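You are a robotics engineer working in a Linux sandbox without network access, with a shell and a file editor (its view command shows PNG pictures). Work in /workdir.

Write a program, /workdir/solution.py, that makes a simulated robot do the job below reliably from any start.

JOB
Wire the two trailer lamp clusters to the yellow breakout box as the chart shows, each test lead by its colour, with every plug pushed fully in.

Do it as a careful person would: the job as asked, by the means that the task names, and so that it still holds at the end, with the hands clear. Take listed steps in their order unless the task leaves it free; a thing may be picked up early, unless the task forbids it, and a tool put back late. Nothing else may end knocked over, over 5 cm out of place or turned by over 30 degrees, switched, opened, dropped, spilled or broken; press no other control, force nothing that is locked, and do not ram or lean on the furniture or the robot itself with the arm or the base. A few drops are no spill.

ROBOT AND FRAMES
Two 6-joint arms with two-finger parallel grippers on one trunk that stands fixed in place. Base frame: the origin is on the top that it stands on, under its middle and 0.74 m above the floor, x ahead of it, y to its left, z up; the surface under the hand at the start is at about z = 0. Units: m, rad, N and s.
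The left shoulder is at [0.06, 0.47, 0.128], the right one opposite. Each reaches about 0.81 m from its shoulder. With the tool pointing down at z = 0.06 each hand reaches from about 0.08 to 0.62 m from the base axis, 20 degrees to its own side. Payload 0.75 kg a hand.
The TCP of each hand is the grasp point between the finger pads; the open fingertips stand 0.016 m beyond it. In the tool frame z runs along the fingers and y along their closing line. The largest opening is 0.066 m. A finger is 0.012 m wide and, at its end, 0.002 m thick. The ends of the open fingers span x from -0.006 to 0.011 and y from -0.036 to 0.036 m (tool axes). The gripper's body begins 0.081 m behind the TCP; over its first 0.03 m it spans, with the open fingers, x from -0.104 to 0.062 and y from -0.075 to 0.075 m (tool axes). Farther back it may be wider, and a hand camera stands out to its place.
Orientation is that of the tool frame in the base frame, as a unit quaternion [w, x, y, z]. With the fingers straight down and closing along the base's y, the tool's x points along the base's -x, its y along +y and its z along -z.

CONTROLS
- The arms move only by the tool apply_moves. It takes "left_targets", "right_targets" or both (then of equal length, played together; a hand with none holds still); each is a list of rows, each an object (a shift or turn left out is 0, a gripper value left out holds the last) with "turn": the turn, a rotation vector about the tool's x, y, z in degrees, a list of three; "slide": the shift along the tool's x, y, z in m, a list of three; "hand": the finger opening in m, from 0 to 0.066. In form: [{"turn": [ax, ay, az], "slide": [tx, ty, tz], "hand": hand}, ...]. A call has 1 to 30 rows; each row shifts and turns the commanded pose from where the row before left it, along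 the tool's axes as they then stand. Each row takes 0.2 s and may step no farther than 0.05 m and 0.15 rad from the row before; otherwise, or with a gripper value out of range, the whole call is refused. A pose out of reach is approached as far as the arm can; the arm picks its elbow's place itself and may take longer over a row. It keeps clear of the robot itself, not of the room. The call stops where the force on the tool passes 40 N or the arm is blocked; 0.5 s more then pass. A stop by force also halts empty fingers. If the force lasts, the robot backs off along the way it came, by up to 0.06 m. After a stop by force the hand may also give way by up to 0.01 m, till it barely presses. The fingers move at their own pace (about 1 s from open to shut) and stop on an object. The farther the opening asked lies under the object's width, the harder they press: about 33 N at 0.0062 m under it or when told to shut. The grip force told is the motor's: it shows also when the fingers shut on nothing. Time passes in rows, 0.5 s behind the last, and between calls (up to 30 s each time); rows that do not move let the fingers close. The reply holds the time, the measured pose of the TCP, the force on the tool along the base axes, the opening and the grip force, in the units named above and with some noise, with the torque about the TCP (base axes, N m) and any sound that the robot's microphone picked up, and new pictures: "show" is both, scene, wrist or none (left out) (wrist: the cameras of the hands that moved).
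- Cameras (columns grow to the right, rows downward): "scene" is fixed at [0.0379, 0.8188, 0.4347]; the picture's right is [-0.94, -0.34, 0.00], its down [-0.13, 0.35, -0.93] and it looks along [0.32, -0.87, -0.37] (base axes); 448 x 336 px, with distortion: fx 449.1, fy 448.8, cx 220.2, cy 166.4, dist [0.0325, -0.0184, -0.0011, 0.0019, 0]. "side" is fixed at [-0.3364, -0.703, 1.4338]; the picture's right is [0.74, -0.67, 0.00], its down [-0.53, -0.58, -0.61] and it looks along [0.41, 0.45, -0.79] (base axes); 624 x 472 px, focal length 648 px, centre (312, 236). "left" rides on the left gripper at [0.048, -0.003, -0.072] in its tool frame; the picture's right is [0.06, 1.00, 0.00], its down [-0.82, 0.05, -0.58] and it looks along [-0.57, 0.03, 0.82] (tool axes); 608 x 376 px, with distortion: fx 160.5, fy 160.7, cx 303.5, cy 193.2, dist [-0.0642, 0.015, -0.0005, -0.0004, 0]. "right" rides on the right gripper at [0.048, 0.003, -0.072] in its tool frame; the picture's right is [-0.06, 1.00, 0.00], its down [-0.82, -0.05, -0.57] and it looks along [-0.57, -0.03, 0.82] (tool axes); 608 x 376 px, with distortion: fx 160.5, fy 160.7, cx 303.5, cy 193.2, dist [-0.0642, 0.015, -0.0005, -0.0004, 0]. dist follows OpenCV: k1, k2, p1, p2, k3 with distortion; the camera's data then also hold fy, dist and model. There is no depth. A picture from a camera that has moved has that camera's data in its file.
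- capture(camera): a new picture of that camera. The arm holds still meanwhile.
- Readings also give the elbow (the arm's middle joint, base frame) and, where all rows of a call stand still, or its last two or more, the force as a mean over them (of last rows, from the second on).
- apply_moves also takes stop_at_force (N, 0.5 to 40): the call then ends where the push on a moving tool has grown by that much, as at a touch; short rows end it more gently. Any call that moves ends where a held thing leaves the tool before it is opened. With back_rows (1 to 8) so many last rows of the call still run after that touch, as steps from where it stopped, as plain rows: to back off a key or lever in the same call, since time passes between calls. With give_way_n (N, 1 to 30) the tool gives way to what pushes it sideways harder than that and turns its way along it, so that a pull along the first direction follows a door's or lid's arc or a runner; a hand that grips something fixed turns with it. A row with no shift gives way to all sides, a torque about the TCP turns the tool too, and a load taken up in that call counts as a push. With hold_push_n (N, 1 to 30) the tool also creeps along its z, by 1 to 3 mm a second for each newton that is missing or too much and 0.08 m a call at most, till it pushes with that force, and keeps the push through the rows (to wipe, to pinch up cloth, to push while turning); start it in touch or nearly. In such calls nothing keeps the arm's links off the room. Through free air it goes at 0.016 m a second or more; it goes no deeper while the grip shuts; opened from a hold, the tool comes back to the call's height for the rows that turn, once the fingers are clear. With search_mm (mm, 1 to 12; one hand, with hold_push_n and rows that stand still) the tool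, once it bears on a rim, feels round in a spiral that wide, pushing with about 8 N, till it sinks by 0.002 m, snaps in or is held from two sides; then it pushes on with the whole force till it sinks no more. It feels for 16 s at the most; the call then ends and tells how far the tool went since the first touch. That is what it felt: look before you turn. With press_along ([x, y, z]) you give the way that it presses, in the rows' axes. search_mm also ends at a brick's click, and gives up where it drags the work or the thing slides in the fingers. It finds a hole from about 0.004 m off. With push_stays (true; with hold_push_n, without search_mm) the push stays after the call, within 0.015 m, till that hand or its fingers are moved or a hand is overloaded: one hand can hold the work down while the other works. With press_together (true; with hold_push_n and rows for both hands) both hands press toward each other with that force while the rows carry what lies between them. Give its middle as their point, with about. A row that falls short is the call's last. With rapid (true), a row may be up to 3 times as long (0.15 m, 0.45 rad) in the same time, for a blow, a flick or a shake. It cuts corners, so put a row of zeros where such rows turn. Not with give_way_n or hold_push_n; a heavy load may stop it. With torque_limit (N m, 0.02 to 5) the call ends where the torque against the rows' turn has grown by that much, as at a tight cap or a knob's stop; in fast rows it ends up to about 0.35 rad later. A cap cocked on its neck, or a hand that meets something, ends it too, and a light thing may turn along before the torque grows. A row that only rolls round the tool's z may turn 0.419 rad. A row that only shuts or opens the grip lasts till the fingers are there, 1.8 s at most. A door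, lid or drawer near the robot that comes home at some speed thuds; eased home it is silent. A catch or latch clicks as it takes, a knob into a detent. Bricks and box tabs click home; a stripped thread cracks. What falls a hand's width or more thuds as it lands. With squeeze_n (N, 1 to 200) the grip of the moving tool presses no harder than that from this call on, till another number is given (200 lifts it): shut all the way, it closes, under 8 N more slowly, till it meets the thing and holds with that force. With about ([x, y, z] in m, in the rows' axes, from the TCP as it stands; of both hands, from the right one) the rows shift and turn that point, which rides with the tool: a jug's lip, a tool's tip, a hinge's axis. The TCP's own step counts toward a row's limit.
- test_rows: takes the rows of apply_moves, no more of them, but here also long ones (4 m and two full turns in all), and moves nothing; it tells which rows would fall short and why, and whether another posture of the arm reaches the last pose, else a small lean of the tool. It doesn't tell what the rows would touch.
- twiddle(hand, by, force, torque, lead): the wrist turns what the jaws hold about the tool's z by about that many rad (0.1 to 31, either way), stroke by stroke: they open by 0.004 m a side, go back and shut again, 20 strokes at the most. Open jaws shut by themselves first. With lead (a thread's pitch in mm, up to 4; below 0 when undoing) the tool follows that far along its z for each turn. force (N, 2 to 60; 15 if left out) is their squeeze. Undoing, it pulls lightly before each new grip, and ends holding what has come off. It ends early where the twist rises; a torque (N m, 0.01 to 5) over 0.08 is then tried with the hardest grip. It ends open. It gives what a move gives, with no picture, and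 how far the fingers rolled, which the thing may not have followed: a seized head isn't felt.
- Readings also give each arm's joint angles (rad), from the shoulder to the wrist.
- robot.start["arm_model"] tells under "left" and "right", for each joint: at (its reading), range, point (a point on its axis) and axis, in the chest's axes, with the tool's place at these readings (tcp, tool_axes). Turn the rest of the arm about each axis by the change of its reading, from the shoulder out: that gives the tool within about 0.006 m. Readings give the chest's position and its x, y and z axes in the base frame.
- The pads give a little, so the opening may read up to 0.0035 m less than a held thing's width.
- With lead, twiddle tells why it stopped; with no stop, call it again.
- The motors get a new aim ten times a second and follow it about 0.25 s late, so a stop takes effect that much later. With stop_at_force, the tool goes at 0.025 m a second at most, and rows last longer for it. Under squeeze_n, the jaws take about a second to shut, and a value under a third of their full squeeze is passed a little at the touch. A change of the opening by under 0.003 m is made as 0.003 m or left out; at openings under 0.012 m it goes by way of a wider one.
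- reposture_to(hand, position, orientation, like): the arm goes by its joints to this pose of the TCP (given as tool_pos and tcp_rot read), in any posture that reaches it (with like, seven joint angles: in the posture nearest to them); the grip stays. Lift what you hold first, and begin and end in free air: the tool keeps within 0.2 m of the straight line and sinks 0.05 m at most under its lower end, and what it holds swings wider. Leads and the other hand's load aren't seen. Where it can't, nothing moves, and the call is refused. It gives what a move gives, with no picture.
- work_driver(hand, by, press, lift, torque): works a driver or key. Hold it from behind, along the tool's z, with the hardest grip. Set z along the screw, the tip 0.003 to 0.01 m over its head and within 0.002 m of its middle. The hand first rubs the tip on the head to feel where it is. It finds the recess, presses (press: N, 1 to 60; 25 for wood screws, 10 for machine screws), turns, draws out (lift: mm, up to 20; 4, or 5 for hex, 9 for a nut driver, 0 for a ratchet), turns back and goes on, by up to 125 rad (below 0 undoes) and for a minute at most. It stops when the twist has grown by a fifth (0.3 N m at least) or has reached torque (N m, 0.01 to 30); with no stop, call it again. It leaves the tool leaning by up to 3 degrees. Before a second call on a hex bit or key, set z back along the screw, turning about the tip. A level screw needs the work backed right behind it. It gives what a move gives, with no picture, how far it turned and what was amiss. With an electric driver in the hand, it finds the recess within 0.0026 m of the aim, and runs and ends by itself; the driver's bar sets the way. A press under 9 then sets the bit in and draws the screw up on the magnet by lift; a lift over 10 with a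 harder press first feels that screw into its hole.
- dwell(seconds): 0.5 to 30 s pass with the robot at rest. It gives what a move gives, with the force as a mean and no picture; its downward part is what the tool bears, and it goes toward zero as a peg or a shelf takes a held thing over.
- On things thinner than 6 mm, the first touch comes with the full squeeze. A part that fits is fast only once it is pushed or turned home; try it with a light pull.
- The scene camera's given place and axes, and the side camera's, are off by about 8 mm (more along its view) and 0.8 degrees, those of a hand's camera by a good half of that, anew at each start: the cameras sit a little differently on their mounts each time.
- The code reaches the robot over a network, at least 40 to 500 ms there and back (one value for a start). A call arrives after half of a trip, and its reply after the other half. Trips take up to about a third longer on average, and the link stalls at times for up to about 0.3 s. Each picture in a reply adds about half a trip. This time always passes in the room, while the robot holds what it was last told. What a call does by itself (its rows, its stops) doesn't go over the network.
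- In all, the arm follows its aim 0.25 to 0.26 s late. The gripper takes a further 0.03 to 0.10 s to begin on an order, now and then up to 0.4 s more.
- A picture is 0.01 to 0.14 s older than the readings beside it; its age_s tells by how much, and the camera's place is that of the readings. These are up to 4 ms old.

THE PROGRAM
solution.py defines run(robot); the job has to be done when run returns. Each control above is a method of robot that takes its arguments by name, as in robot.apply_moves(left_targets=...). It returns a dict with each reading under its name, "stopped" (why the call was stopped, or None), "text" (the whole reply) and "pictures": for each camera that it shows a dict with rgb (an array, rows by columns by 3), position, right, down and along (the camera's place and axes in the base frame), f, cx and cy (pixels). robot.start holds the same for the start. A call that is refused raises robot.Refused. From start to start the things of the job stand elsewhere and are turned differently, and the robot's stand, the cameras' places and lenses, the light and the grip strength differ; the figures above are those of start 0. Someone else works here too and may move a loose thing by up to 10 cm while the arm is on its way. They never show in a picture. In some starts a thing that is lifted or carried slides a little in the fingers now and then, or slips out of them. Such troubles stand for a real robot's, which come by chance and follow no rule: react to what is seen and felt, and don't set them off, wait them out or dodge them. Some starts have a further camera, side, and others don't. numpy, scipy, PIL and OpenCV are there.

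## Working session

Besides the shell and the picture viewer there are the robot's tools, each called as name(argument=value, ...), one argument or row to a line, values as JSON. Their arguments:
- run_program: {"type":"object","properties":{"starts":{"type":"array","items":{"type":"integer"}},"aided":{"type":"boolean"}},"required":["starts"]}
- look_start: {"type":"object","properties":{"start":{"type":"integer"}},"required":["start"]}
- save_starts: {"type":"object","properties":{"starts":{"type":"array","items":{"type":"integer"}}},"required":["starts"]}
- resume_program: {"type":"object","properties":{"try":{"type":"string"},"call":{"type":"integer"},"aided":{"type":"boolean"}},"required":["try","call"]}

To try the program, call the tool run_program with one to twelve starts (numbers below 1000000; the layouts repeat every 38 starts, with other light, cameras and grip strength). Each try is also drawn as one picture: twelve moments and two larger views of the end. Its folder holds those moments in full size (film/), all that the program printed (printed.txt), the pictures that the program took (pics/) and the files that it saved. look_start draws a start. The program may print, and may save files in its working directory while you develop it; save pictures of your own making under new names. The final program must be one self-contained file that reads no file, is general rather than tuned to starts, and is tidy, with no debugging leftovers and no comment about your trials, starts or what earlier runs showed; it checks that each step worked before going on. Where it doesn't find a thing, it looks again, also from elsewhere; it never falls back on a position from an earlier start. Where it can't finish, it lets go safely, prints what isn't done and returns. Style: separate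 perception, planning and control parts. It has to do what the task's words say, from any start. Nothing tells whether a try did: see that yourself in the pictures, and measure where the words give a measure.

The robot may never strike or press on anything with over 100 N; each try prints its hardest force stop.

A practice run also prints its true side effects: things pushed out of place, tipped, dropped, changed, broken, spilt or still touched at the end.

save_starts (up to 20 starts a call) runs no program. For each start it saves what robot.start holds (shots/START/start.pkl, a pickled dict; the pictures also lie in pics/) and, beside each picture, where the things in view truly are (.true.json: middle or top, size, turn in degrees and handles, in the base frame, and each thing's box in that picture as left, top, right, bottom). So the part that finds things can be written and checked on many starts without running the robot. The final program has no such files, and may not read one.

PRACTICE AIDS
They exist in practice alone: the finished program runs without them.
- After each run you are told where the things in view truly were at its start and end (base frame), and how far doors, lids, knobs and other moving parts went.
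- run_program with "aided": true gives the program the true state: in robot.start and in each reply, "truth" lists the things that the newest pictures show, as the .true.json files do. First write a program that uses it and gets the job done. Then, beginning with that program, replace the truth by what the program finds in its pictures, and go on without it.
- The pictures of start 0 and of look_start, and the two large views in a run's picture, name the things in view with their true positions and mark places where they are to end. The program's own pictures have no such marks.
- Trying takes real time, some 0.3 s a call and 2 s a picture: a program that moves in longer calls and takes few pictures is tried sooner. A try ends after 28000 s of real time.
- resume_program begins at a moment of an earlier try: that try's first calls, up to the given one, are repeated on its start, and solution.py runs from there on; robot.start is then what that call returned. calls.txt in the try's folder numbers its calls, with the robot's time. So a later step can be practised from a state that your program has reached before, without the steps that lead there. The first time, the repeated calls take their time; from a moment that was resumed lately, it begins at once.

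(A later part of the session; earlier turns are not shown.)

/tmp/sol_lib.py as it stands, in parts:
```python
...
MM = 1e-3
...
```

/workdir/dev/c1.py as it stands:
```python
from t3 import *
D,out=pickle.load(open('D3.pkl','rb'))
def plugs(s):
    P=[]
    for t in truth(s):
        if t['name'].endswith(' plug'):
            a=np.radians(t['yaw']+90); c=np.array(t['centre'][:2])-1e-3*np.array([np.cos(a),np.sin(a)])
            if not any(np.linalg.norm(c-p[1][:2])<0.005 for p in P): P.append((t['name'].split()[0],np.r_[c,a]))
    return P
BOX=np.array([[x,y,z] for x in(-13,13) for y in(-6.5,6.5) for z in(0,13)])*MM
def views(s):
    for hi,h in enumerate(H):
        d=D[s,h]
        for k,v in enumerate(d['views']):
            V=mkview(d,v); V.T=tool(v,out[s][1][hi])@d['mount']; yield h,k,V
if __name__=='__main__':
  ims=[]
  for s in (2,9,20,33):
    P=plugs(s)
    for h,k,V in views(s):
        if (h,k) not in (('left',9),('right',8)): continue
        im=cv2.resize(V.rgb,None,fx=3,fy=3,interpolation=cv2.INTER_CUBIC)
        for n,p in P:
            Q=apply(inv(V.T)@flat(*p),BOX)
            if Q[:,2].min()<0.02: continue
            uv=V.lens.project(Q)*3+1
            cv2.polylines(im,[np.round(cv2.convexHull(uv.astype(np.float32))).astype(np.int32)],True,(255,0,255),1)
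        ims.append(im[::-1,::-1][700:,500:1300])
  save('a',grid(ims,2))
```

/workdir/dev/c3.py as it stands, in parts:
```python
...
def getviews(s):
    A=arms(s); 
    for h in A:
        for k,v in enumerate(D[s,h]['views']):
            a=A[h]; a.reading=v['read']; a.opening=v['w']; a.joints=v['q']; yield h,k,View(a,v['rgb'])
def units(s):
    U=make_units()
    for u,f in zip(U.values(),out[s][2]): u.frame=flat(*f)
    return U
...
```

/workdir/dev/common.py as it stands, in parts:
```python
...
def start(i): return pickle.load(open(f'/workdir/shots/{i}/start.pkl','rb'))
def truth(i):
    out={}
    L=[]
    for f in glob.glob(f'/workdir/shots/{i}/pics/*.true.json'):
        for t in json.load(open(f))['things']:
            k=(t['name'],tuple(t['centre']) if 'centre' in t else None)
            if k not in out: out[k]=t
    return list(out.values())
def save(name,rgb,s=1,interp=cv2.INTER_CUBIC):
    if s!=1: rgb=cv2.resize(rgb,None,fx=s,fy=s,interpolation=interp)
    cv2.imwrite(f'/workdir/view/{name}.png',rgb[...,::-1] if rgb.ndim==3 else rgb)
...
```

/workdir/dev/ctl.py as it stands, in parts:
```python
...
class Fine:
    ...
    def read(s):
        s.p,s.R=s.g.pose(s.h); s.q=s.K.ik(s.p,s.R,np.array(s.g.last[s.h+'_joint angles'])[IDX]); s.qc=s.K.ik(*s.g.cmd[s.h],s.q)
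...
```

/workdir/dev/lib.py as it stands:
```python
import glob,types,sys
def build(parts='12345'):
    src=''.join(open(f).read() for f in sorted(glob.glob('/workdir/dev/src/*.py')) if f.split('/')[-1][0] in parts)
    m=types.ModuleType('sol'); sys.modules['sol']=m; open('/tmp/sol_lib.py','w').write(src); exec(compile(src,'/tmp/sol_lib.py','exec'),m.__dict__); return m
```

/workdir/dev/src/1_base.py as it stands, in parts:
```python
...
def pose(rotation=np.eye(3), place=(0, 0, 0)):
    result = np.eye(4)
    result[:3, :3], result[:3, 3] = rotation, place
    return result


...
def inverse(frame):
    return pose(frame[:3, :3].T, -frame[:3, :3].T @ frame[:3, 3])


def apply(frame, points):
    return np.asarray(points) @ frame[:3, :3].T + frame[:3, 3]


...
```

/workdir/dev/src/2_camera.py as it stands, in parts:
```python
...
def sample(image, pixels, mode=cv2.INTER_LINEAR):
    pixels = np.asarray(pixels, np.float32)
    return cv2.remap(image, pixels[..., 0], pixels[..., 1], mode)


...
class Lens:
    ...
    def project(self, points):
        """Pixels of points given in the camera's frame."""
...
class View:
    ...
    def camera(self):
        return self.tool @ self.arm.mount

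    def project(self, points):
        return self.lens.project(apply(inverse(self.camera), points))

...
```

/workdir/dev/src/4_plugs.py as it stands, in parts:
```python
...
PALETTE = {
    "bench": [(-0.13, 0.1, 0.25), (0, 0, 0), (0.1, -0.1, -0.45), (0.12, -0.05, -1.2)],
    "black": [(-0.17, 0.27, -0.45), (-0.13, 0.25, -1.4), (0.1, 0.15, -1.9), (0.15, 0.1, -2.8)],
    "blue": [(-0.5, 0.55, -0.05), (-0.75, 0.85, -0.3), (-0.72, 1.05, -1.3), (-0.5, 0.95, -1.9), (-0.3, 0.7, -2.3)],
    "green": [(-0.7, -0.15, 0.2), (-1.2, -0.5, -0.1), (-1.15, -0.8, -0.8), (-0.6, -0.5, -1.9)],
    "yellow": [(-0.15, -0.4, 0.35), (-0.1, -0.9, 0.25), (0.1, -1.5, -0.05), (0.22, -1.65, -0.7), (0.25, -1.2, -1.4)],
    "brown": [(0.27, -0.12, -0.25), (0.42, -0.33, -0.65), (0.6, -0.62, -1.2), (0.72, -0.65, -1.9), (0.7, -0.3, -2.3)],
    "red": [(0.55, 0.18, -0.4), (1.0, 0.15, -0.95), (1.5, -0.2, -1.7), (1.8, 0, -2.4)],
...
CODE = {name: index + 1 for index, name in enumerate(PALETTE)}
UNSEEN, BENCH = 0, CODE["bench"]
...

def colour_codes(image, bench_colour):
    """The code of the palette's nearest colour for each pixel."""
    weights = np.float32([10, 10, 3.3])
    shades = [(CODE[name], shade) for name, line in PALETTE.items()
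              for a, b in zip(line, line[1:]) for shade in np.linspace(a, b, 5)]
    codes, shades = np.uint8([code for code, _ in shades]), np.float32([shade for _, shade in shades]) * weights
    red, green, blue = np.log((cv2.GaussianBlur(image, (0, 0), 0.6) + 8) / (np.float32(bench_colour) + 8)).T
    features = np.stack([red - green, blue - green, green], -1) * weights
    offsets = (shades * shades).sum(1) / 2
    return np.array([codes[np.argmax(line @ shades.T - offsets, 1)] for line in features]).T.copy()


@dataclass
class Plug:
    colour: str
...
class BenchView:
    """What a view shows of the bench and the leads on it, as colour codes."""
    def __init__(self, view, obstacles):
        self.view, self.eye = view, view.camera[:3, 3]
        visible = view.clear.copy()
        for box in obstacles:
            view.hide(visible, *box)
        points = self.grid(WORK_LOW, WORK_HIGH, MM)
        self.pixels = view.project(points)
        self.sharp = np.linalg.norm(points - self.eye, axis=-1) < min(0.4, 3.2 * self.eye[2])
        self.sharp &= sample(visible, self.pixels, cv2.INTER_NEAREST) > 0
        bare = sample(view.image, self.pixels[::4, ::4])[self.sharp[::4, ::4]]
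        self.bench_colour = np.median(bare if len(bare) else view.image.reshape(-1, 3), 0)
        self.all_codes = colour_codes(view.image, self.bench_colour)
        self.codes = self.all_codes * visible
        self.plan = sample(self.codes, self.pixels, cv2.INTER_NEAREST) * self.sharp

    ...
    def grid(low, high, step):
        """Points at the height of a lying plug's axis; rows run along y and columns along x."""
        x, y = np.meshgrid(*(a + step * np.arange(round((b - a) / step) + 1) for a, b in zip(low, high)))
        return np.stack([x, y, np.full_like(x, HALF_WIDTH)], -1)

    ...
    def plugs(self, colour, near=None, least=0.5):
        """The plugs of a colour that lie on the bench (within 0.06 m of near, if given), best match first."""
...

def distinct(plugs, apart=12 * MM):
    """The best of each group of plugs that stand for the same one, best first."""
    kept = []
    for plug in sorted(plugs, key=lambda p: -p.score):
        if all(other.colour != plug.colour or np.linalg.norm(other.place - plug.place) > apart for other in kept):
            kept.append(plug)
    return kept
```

View /workdir/view/a.png

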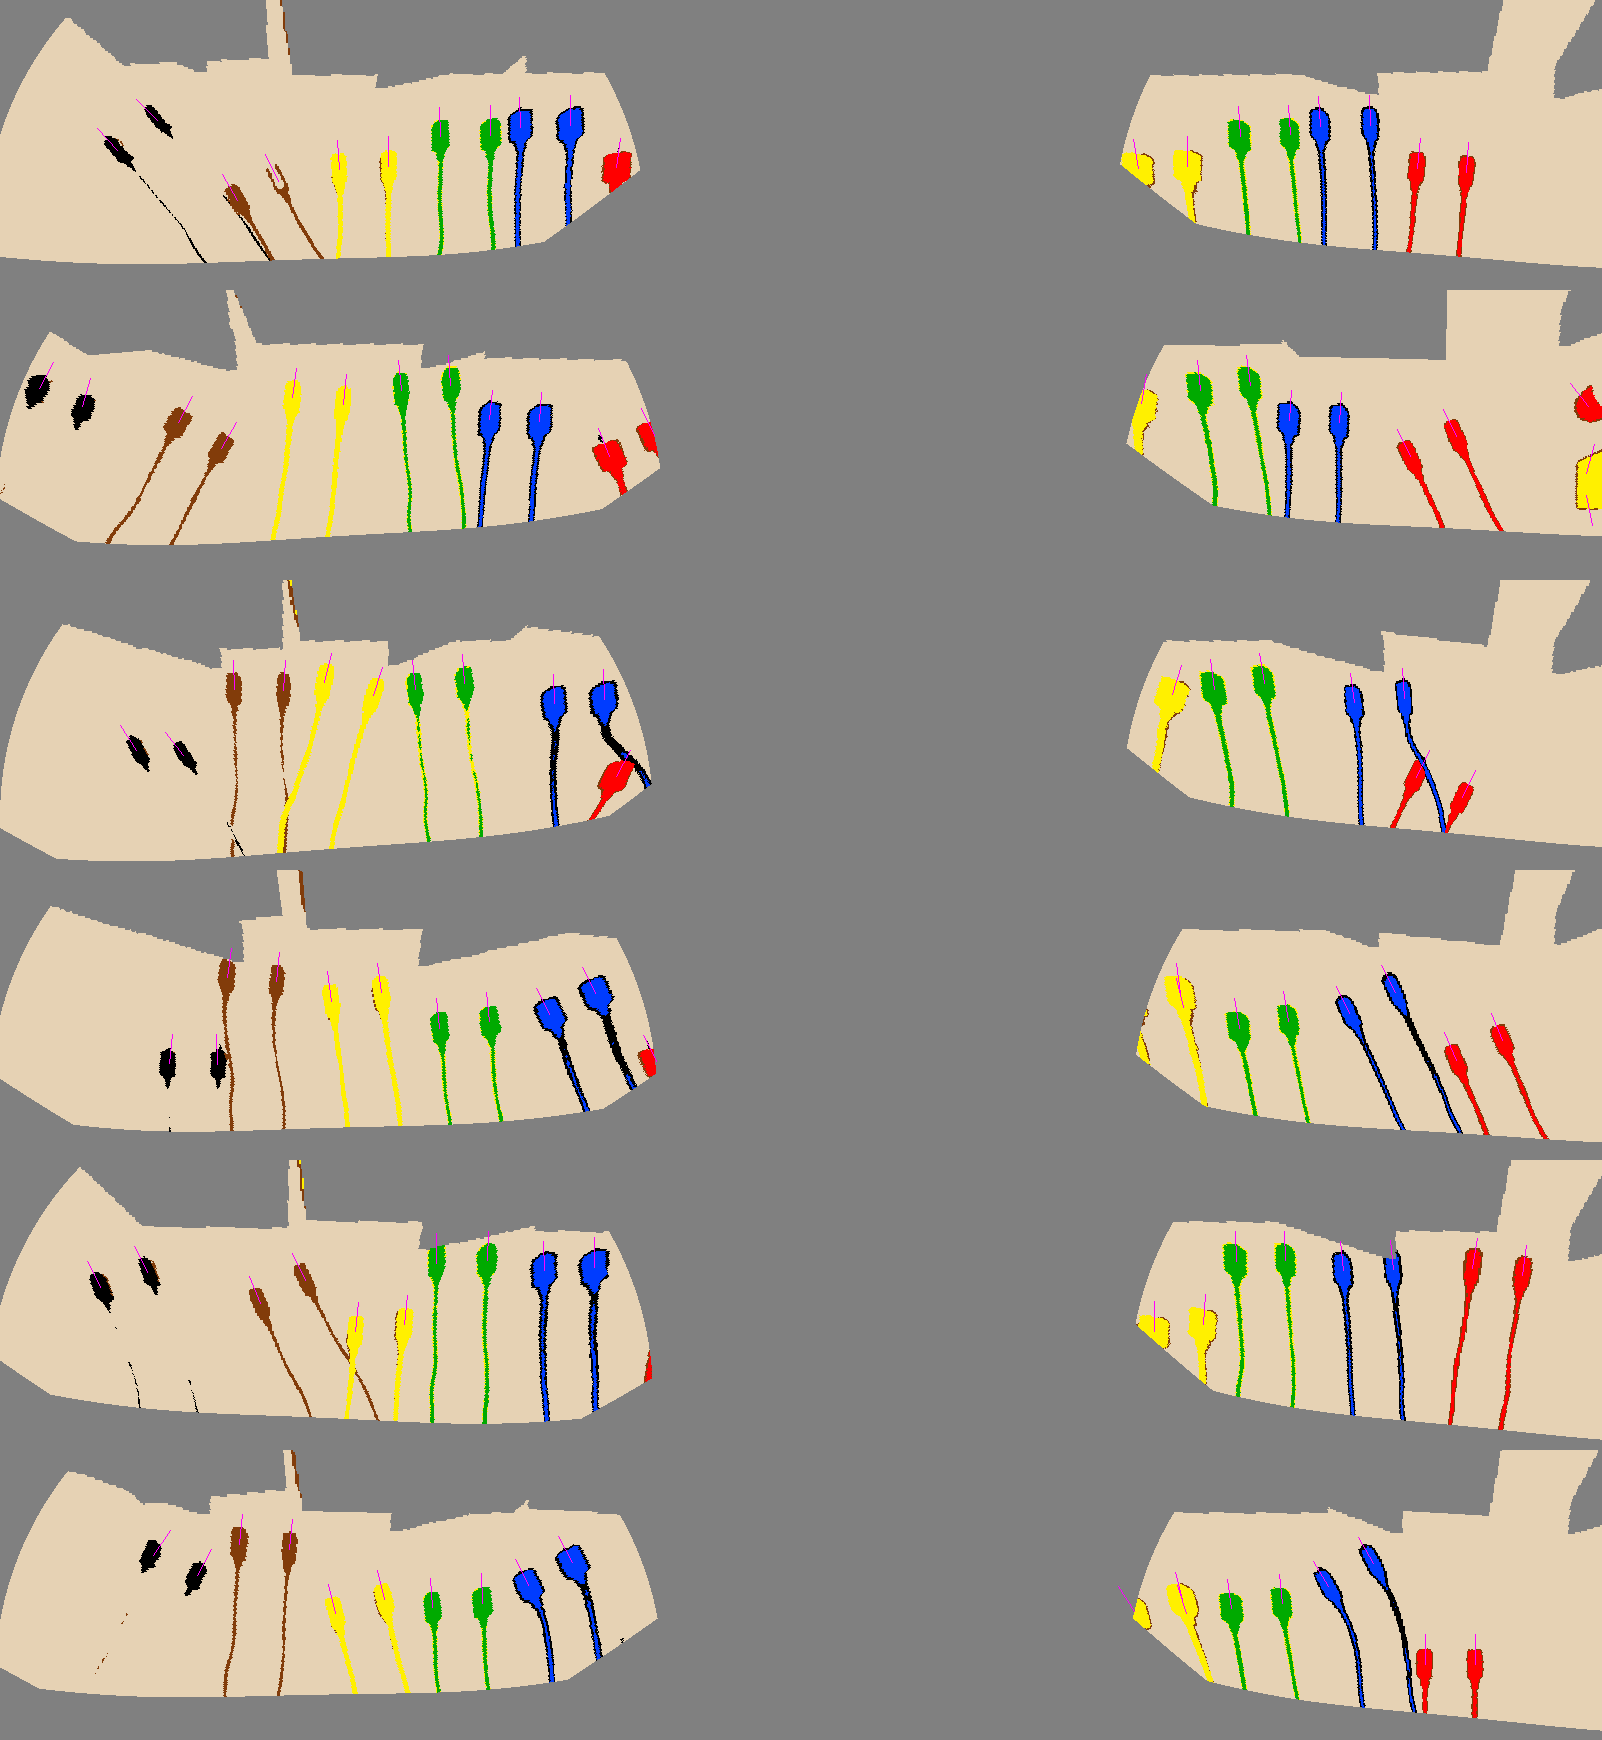

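```bash
cd /workdir/dev; python - <<'E'
import re
f='src/4_plugs.py'; s=open(f).read()
a=s.index('def colour_codes'); b=s.index('@dataclass\nclass Plug')
s=s[:a]+'''def nearest_colours(relative):
    """The code of the palette's nearest colour for each pixel of a picture divided by the bench's colour."""
    weights = np.float32([10, 10, 3.3])
    shades = [(CODE[name], shade) for name, line in PALETTE.items()
              for a, b in zip(line, line[1:]) for shade in np.linspace(a, b, 5)]
    codes, shades = np.uint8([code for code, _ in shades]), np.float32([shade for _, shade in shades]) * weights
    red, green, blue = np.moveaxis(np.log(relative), -1, 0)
    features = np.stack([red - green, blue - green, green], -1) * weights
    offsets = (shades * shades).sum(1) / 2
    return np.array([codes[np.argmax(row @ shades.T - offsets, 1)] for row in features])


def colour_codes(image, visible, bench_colour):
    """Colour codes of a picture, judged against the bench next to each pixel so that sheen and shadows cancel."""
    image, bench_colour = cv2.GaussianBlur(image, (0, 0), 0.5) + 8, np.float32(bench_colour) + 8
    bare = (nearest_colours(image / bench_colour) == BENCH) * visible
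    bare = cv2.erode(bare, np.ones((3, 3))).astype(np.float32)
    weight = cv2.GaussianBlur(bare, (0, 0), 9)[..., None] + 0.02
    relative = image * weight / (cv2.GaussianBlur(image * bare[..., None], (0, 0), 9) + 0.02 * bench_colour)
    codes = nearest_colours(relative)
    codes[(codes == BENCH) & (relative[..., 1] < 0.5)] = CODE["black"]
    # Rims of coloured things blur into hues of their own, and the shade beside them is dark.
    for rim, causes in (("black", ("blue", "green", "yellow", "red", "brown")), ("yellow", ("green",)), ("brown", ("yellow", "red"))):
        cause = cv2.dilate(np.isin(codes, [CODE[name] for name in causes]).astype(np.uint8), np.ones((3, 3)))
        codes[(codes == CODE[rim]) & (cause > 0)] = BENCH
    return codes


'''+s[b:]
s=s.replace("colour_codes(view.image, self.bench_colour)","colour_codes(view.image, visible, self.bench_colour)")
a=s.index('def distinct')
s=s[:a]+'''def distinct(plugs):
    """The best of each group of plugs that stand for the same one, best first."""
    kept = []
    for plug in sorted(plugs, key=lambda p: -p.score):
        gaps = [abs(apply(inverse(other.frame), plug.frame[:3, 3])[:2]) for other in kept if other.colour == plug.colour]
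        if not any(np.all(gap < [28 * MM, 11 * MM]) for gap in gaps):
            kept.append(plug)
    return kept


'''
open(f,'w').write(s)
E
python c3.py | sed -e 's/ ([-0-9,]*,-\?[0-9])//g' | cut -c1-200
```

```text
2 left 5 0.1 0.8 yel 0.78|yel 0.77|blu 0.77|blu 0.77|bla 0.84|bla 0.67|bro 0.83|bro 0.44|red 0.72|gre 0.82|gre 0.82
2 left 8 0.1 0.7 yel 0.86|yel 0.76|bla 0.83|bla 0.63|bro 0.82|bro 0.82|gre 0.50
2 right 5 0.1 0.6 yel 0.81|yel 0.78|blu 0.69|blu 0.67|bro 0.87|red 0.80|red 0.75|gre 0.79|gre 0.79
2 right 8 0.1 0.7 yel 0.85|yel 0.73|blu 0.80|blu 0.62|red 0.85|red 0.82|gre 0.81
5 left 5 0.1 0.8 yel 0.77|yel 0.71|blu 0.76|blu 0.76|bla 0.73|bla 0.60|bro 0.80|bro 0.78|red 0.79|red 0.76|gre 0.79|gre 0.79
5 left 8 0.1 0.8 yel 0.82|yel 0.44|bla 0.62|bla 0.51|bro 0.82|bro 0.82|gre 0.81|gre 0.75
5 right 5 0.1 0.9 yel 0.80|yel 0.77|yel 0.58 FALSE[ 0.3  -0.32]|blu 0.77|blu 0.77|red 0.80|red 0.78|red 0.62 FALSE[ 0.39 -0.33]|gre 0.80|gre 0.79
5 right 8 0.1 0.9 yel 0.83|yel 0.82|blu 0.79|blu 0.77|red 0.83|red 0.79
9 left 5 0.1 0.8 yel 0.73|yel 0.73|blu 0.67|blu 0.63|bla 0.79|bla 0.65|bla 0.44 FALSE[0.48 0.18]|bro 0.79|bro 0.77|red 0.83|gre 0.74|gre 0.72
9 left 8 0.1 0.8 yel 0.84|yel 0.79|bla 0.85|bla 0.83|bro 0.56|bro 0.49|gre 0.78|gre 0.75
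9 right 5 0.1 0.8 yel 0.76|yel 0.73|blu 0.75|blu 0.72|bro 0.81|red 0.82|red 0.80|gre 0.82|gre 0.75
9 right 8 0.1 0.6 yel 0.58|blu 0.72|red 0.84|red 0.46 (3,2,168)
20 left 5 0.1 0.8 yel 0.77|yel 0.76|blu 0.69|blu 0.63|bla 0.72|bla 0.66|bro 0.81|bro 0.75|red 0.52|gre 0.78|gre 0.77
20 left 8 0.1 0.7 yel 0.83|yel 0.80|bla 0.84|bla 0.81|bro 0.78|gre 0.49
20 right 5 0.1 0.7 yel 0.78|yel 0.77|blu 0.68|blu 0.61|bro 0.77|red 0.74|red 0.72|gre 0.79|gre 0.77
20 right 8 0.1 1.0 yel 0.85|yel 0.83|blu 0.77|bro 0.71|red 0.80|red 0.77|gre 0.83|gre 0.80
27 left 5 0.1 0.8 yel 0.79|yel 0.77|blu 0.76|blu 0.74|bla 0.68|bla 0.62|bro 0.86|bro 0.85|gre 0.81|gre 0.71
27 left 8 0.1 0.7 yel 0.85|yel 0.80|bla 0.82|bla 0.61|bro 0.67|gre 0.47
27 right 5 0.1 0.8 yel 0.78|yel 0.74|blu 0.71|blu 0.69|bro 0.85|bro 0.84|red 0.74|red 0.69|gre 0.76|gre 0.61
27 right 8 0.1 0.7 yel 0.84|yel 0.45 (9,-3,-110)|blu 0.77|blu 0.53|bla 0.48 FALSE[ 0.47 -0.08]|bro 0.64|red 0.72|gre 0.42
33 left 5 0.1 0.6 yel 0.79|yel 0.79|blu 0.74|blu 0.68|bla 0.72|bla 0.59|bro 0.82|bro 0.79|gre 0.81|gre 0.80
33 left 8 0.1 0.7 yel 0.85|yel 0.83|bla 0.77|bla 0.61|bro 0.74 (-3,-1,178)|gre 0.62
33 right 5 0.1 0.7 yel 0.80|yel 0.78|blu 0.70|blu 0.62|bro 0.79|red 0.80|red 0.75|gre 0.80|gre 0.79
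33 right 8 0.1 0.9 yel 0.87|yel 0.72|blu 0.76|blu 0.70|bla 0.45 FALSE[ 0.47 -0.08]|bro 0.57|red 0.86|red 0.71|gre 0.83|gre 0.78
```

View /workdir/view/a.png

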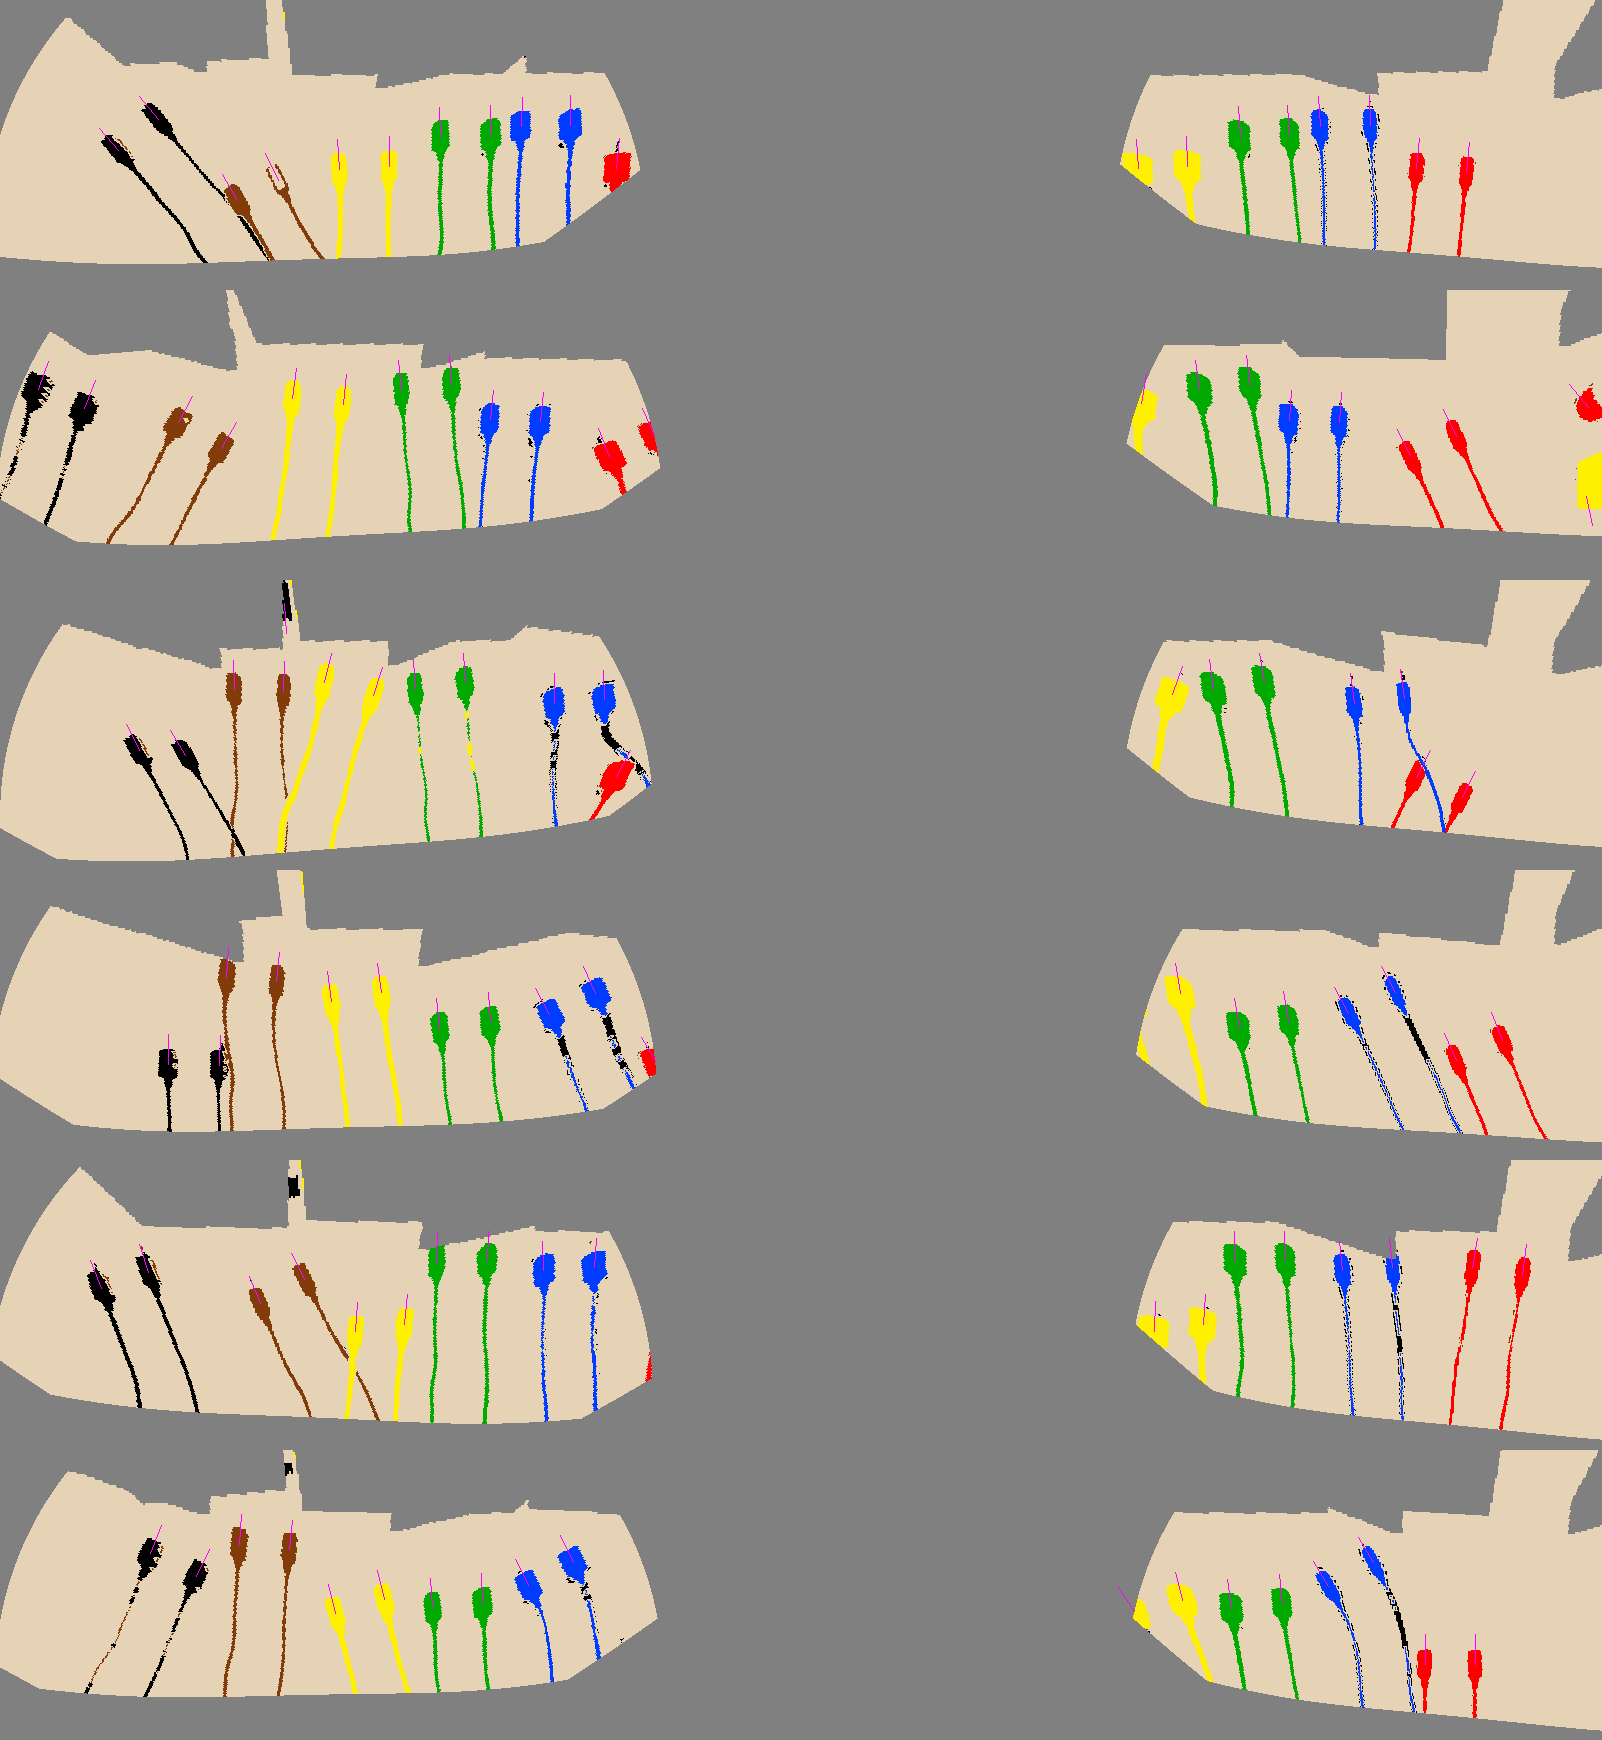

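```bash
cd /workdir/dev; cat > c4.py <<'E'
from c3 import *
np.set_printoptions(precision=2,suppress=True)
for s in (0,1,14,2,5,9,20,27,33):
    U=units(s); P=c1.plugs(s); R={}
    for h,k,V in getviews(s):
        if V.camera[2,3]<0.09 or V.opening<0.06: continue
        B=BenchView(V,[(u.frame,u.low-3*MM,u.high+3*MM) for u in U.values()])
        for c in('brown','black'):
            for p in B.plugs(c,least=0.4):
                if not [x for x in P if x[0]==c and np.linalg.norm(x[1][:2]-p.place)<0.02]: continue
                top=np.median(sample(V.image,V.project(apply(p.frame,np.array([[[x,y,6.5] for x in(-6,0,6) for y in (-1,0,1)]])*MM)))[0],0)
                b=np.median(sample(V.image,V.project(apply(p.frame,np.array([[[x,y,-6.5] for x in(-20,0,20) for y in (-28,28)]])*MM)))[0],0)
                f=np.log((top+8)/(b+8)); R.setdefault(c,[]).append((f[0]-f[1],f[2]-f[1],f[1],p.score,*top,*b))
    for c in R:
        r=np.array(R[c]); print(s,c,len(r),r[np.argsort(-r[:,2])[:1]],'min score',r[:,3].min().round(2))
E
python c4.py
```

```text
0 brown 41 [[  0.34  -0.39   0.26   0.44 182.57 108.16  58.17  96.92  81.48  67.61]] min score 0.4
0 black 23 [[ 0.03 -0.02 -0.22  0.5  65.52 58.28 51.25 80.62 74.44 67.28]] min score 0.4
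1 brown 39 [[  0.08  -0.08  -0.08   0.78 211.99 131.32  75.45 210.3  142.19  89.89]] min score 0.41
1 black 34 [[-0.05  0.05 -0.03  0.65 50.96 52.55 54.03 56.04 54.56 53.24]] min score 0.45
14 black 25 [[-0.16  0.13  1.41  0.42 51.2  67.45 73.84  8.8  10.33  9.53]] min score 0.42
14 brown 37 [[ -0.26   0.31   1.38   0.43 166.64 130.66  86.58  49.04  27.     9.56]] min score 0.41
2 brown 18 [[  0.11  -0.18  -0.18   0.71 209.19 135.82  82.34 223.36 163.37 121.5 ]] min score 0.44
2 black 16 [[ -0.09   0.22  -0.47   0.59  60.72  54.96  51.12 112.67  93.17  68.16]] min score 0.59
5 brown 19 [[ -0.24   0.31   0.68   0.62 202.5  125.56  80.2  127.77  59.81  24.84]] min score 0.62
5 black 13 [[ 0.02  0.06  0.07  0.65 71.53 65.36 58.85 64.69 60.15 50.56]] min score 0.51
9 brown 22 [[  0.02  -0.01  -0.03   0.8  196.02 116.86  60.07 197.86 120.57  62.89]] min score 0.49
9 black 16 [[-0.07  0.06  0.47  0.59 51.81 48.17 47.03 32.12 27.26 24.46]] min score 0.59
20 brown 20 [[ -0.03  -0.12  -0.     0.73 178.25 108.92  60.03 183.82 109.28  69.11]] min score 0.41
20 black 15 [[ -0.09   0.16  -0.56   0.82 110.57 105.02 101.06 219.1  190.18 154.71]] min score 0.52
27 brown 23 [[  0.36  -0.34   0.16   0.64 210.06 121.72  61.53 121.16 102.    75.  ]] min score 0.64
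27 black 16 [[-0.03 -0.11  1.27  0.46 57.43 52.48 44.69 10.95  9.    8.48]] min score 0.46
33 brown 21 [[  0.12  -0.19  -0.13   0.75 184.45 112.69  61.1  186.65 129.98  87.78]] min score 0.57
33 black 18 [[-0.08  0.04 -0.06  0.71 46.69 38.44 32.4  54.93 41.4  33.13]] min score 0.56
```

```bash
cd /workdir/dev; cat > c4.py <<'E'
from c3 import *
np.set_printoptions(precision=2,suppress=True,linewidth=200)
ims=[]
for s in (0,1,14,2,5,9,20,27,33):
    U=units(s); P=c1.plugs(s); R=[]
    for h,k,V in getviews(s):
        if V.camera[2,3]<0.09 or V.opening<0.06: continue
        B=BenchView(V,[(u.frame,u.low-3*MM,u.high+3*MM) for u in U.values()])
        for p in B.plugs('brown',least=0.35):
                if not [x for x in P if x[0]=='brown' and np.linalg.norm(x[1][:2]-p.place)<0.02] or np.linalg.norm(p.place-B.eye[:2])>B.eye[2]: continue
                px=V.project(apply(p.frame,np.array([[[x,y,6.5] for x in(-6,0,6) for y in (-1,0,1)]])*MM)); top=np.median(sample(V.image,px)[0],0)
                b=np.median(sample(V.image,V.project(apply(p.frame,np.array([[[x,y,-6.5] for x in(-20,-10,0,10,20) for y in (-28,-22,22,28)]])*MM)))[0],0)
                f=np.log((top+8)/(b+8)); R.append((f[0]-f[1],f[2]-f[1],f[1],p.score,*top,*b))
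    r=np.array(R); print(s,len(r),r[np.argsort(r[:,0])[:2]])
E
python c4.py
```

```text
0 22 [[  0.21  -0.15  -0.31   0.62 215.44 152.97 108.   240.84 212.25 176.52]
 [  0.21  -0.09  -0.33   0.54 213.36 148.62 108.72 242.45 209.98 170.41]]
1 9 [[  0.29  -0.21  -0.41   0.77 215.56 141.03  93.02 244.3  216.79 179.8 ]
 [  0.31  -0.23  -0.44   0.78 188.73 119.64  74.22 216.59 189.88 152.16]]
14 17 [[  0.15  -0.23  -2.3    0.38  14.88  13.72   7.91 187.48 208.16 190.47]
 [  0.22  -0.11  -0.31   0.55 152.17 133.86 108.86 167.55 186.05 171.32]]
2 11 [[  0.17  -0.04  -0.27   0.44 221.57 161.5  121.93 246.8  214.64 169.08]
 [  0.2   -0.08  -0.32   0.83 221.44 156.5  115.   249.02 218.2  174.81]]
5 10 [[  0.2   -0.03  -0.3    0.35 194.14 140.56 110.7  216.06 192.87 158.15]
 [  0.22  -0.05  -0.35   0.82 190.44 132.13  99.53 217.36 189.99 151.28]]
9 6 [[  0.23  -0.16  -0.3    0.71 202.88 137.56  90.94 218.59 188.39 148.71]
 [  0.27  -0.16  -0.37   0.73 197.87 129.28  86.2  219.89 190.54 151.21]]
20 6 [[  0.23  -0.12  -0.33   0.73 200.33 135.19  93.26 223.79 191.75 151.24]
 [  0.25  -0.14  -0.36   0.8  196.38 127.58  84.96 220.57 187.16 145.27]]
27 8 [[  0.21  -0.08  -0.31   0.66 199.17 138.    98.62 221.65 191.56 149.44]
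 [  0.24  -0.15  -0.36   0.77 203.09 137.31  91.75 229.14 199.36 156.94]]
33 5 [[  0.24  -0.19  -0.35   0.77 195.69 127.2   83.45 219.78 184.16 149.03]
 [  0.28  -0.17  -0.38   0.8  192.38 118.88  76.98 214.86 178.06 139.52]]
```

```bash
cd /workdir/dev; python - <<'E'
f='src/4_plugs.py'; s=open(f).read()
s=s.replace('''"bench": [(-0.13, 0.1, 0.25), (0, 0, 0), (0.1, -0.1, -0.45), (0.12, -0.05, -1.2)],''','''"bench": [(-0.13, 0.1, 0.25), (0, 0, 0), (0.06, -0.07, -0.45), (0.12, -0.05, -1.2)],''')
s=s.replace('"black": [(-0.17, 0.27, -0.45),','"black": [(-0.12, 0.2, -0.55),')
s=s.replace('"blue": [(-0.5, 0.55, -0.05),','"blue": [(-0.32, 0.45, -0.6), (-0.5, 0.55, -0.05),')
s=s.replace('"green": [(-0.7, -0.15, 0.2),','"green": [(-0.45, -0.25, -0.25), (-0.7, -0.15, 0.2),')
s=s.replace('"brown": [(0.27, -0.12, -0.25),','"brown": [(0.2, -0.07, -0.3),')
open(f,'w').write(s)
E
python c3.py | sed -e 's/ ([-0-9,]*,-\?[0-9])//g' | cut -c1-200 | grep "left 5"
python - <<'E'
from common import *
for i in range(38):
    T=truth(i); r=[t for t in T if t['name']=='red plug']; o=[t for t in T if not t['name'].endswith(('plug','lead'))]
    if i<14 or o and i<20: print(i,[(t['centre'][:2],t['yaw']+90) for t in r][:2],[(t['name'],t.get('centre'),t.get('size')) for t in o])
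import lib; S=lib.build(); from sol import *
ims=[]
for run,i in((13,0),):
  for s in (2,5):
    st=start(s)
    for c in('scene','side'):
        if c not in st['pictures']: continue
        p=st['pictures'][c]; L=Lens(p); C=pose(np.array([p['right'],p['down'],p['along']]).T,p['position']); im=cv2.resize(p['rgb'],None,fx=4,fy=4,interpolation=cv2.INTER_CUBIC)
        im=(255*(im/255)**0.6).astype(np.uint8)
        T=pose(Rotation.from_quat(np.roll(st['left_tcp_rot'],-1)).as_matrix(),st['left_tool_pos'])
        Q=(L.project(apply(inverse(C)@T,np.array([[-104,-75,-81],[-104,75,-81],[62,75,-81],[62,-75,-81]])*MM))*4).astype(np.int32)
        cv2.polylines(im,[Q],True,(255,0,255),1); m=Q.mean(0).astype(int)
        im=np.pad(im,((300,300),(350,350),(0,0))); ims.append(im[m[1]+50:m[1]+550,m[0]:m[0]+700])
save('a',grid(ims,2))
E
```

```text
2 left 5 0.1 1.0 yel 0.77|yel 0.77|blu 0.82|blu 0.82|bla 0.84|bla 0.67|bro 0.84|bro 0.79|red 0.72|gre 0.83|gre 0.83
5 left 5 0.1 1.1 yel 0.76|yel 0.70|blu 0.80|blu 0.79|bla 0.72|bla 0.59|bro 0.80|bro 0.79|red 0.79|red 0.75|gre 0.80|gre 0.79
9 left 5 0.1 1.0 yel 0.72|yel 0.71|blu 0.77|blu 0.74|bla 0.79|bla 0.65|bla 0.41 FALSE[0.48 0.18]|bro 0.80|bro 0.78|red 0.82|gre 0.79|gre 0.78
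20 left 5 0.1 1.0 yel 0.75|yel 0.75|blu 0.76|blu 0.73|bla 0.71|bla 0.65|bro 0.80|bro 0.76|red 0.52|gre 0.82|gre 0.80
27 left 5 0.1 0.9 yel 0.79|yel 0.77|blu 0.81|blu 0.80|bla 0.68|bla 0.61|bro 0.83|bro 0.82|gre 0.81|gre 0.75
33 left 5 0.1 0.7 yel 0.78|yel 0.78|blu 0.79|blu 0.76|bla 0.71|bla 0.59|bro 0.82|bro 0.81|gre 0.83|gre 0.81
0 [([0.369, -0.18], -3.0), ([0.366, -0.23], -3.0)] []
1 [([0.37, -0.198], -20.0), ([0.353, -0.245], -20.0)] []
2 [([0.337, -0.158], -5.0), ([0.333, -0.208], -5.0)] []
3 [([0.39, -0.199], 10.0), ([0.399, -0.249], 10.0)] []
4 [([0.383, -0.164], -18.0), ([0.366, -0.211], -23.0)] []
5 [([0.328, -0.146], 25.0), ([0.35, -0.191], 25.0)] []
6 [([0.351, -0.174], -8.0), ([0.345, -0.223], -8.0)] []
7 [([0.384, -0.198], -5.0), ([0.379, -0.247], -5.0)] []
8 [([0.383, -0.103], -2.0), ([0.384, -0.153], 1.0)] []
9 [([0.304, -0.157], -26.0), ([0.282, -0.202], -26.0)] []
10 [([0.288, -0.144], 0.0), ([0.288, -0.194], 0.0)] []
11 [([0.396, -0.198], -23.0), ([0.377, -0.245], -23.0)] []
12 [([0.395, -0.224], 2.0), ([0.397, -0.274], 2.0)] []
13 [([0.364, -0.188], -23.0), ([0.343, -0.234], -21.0)] []
```

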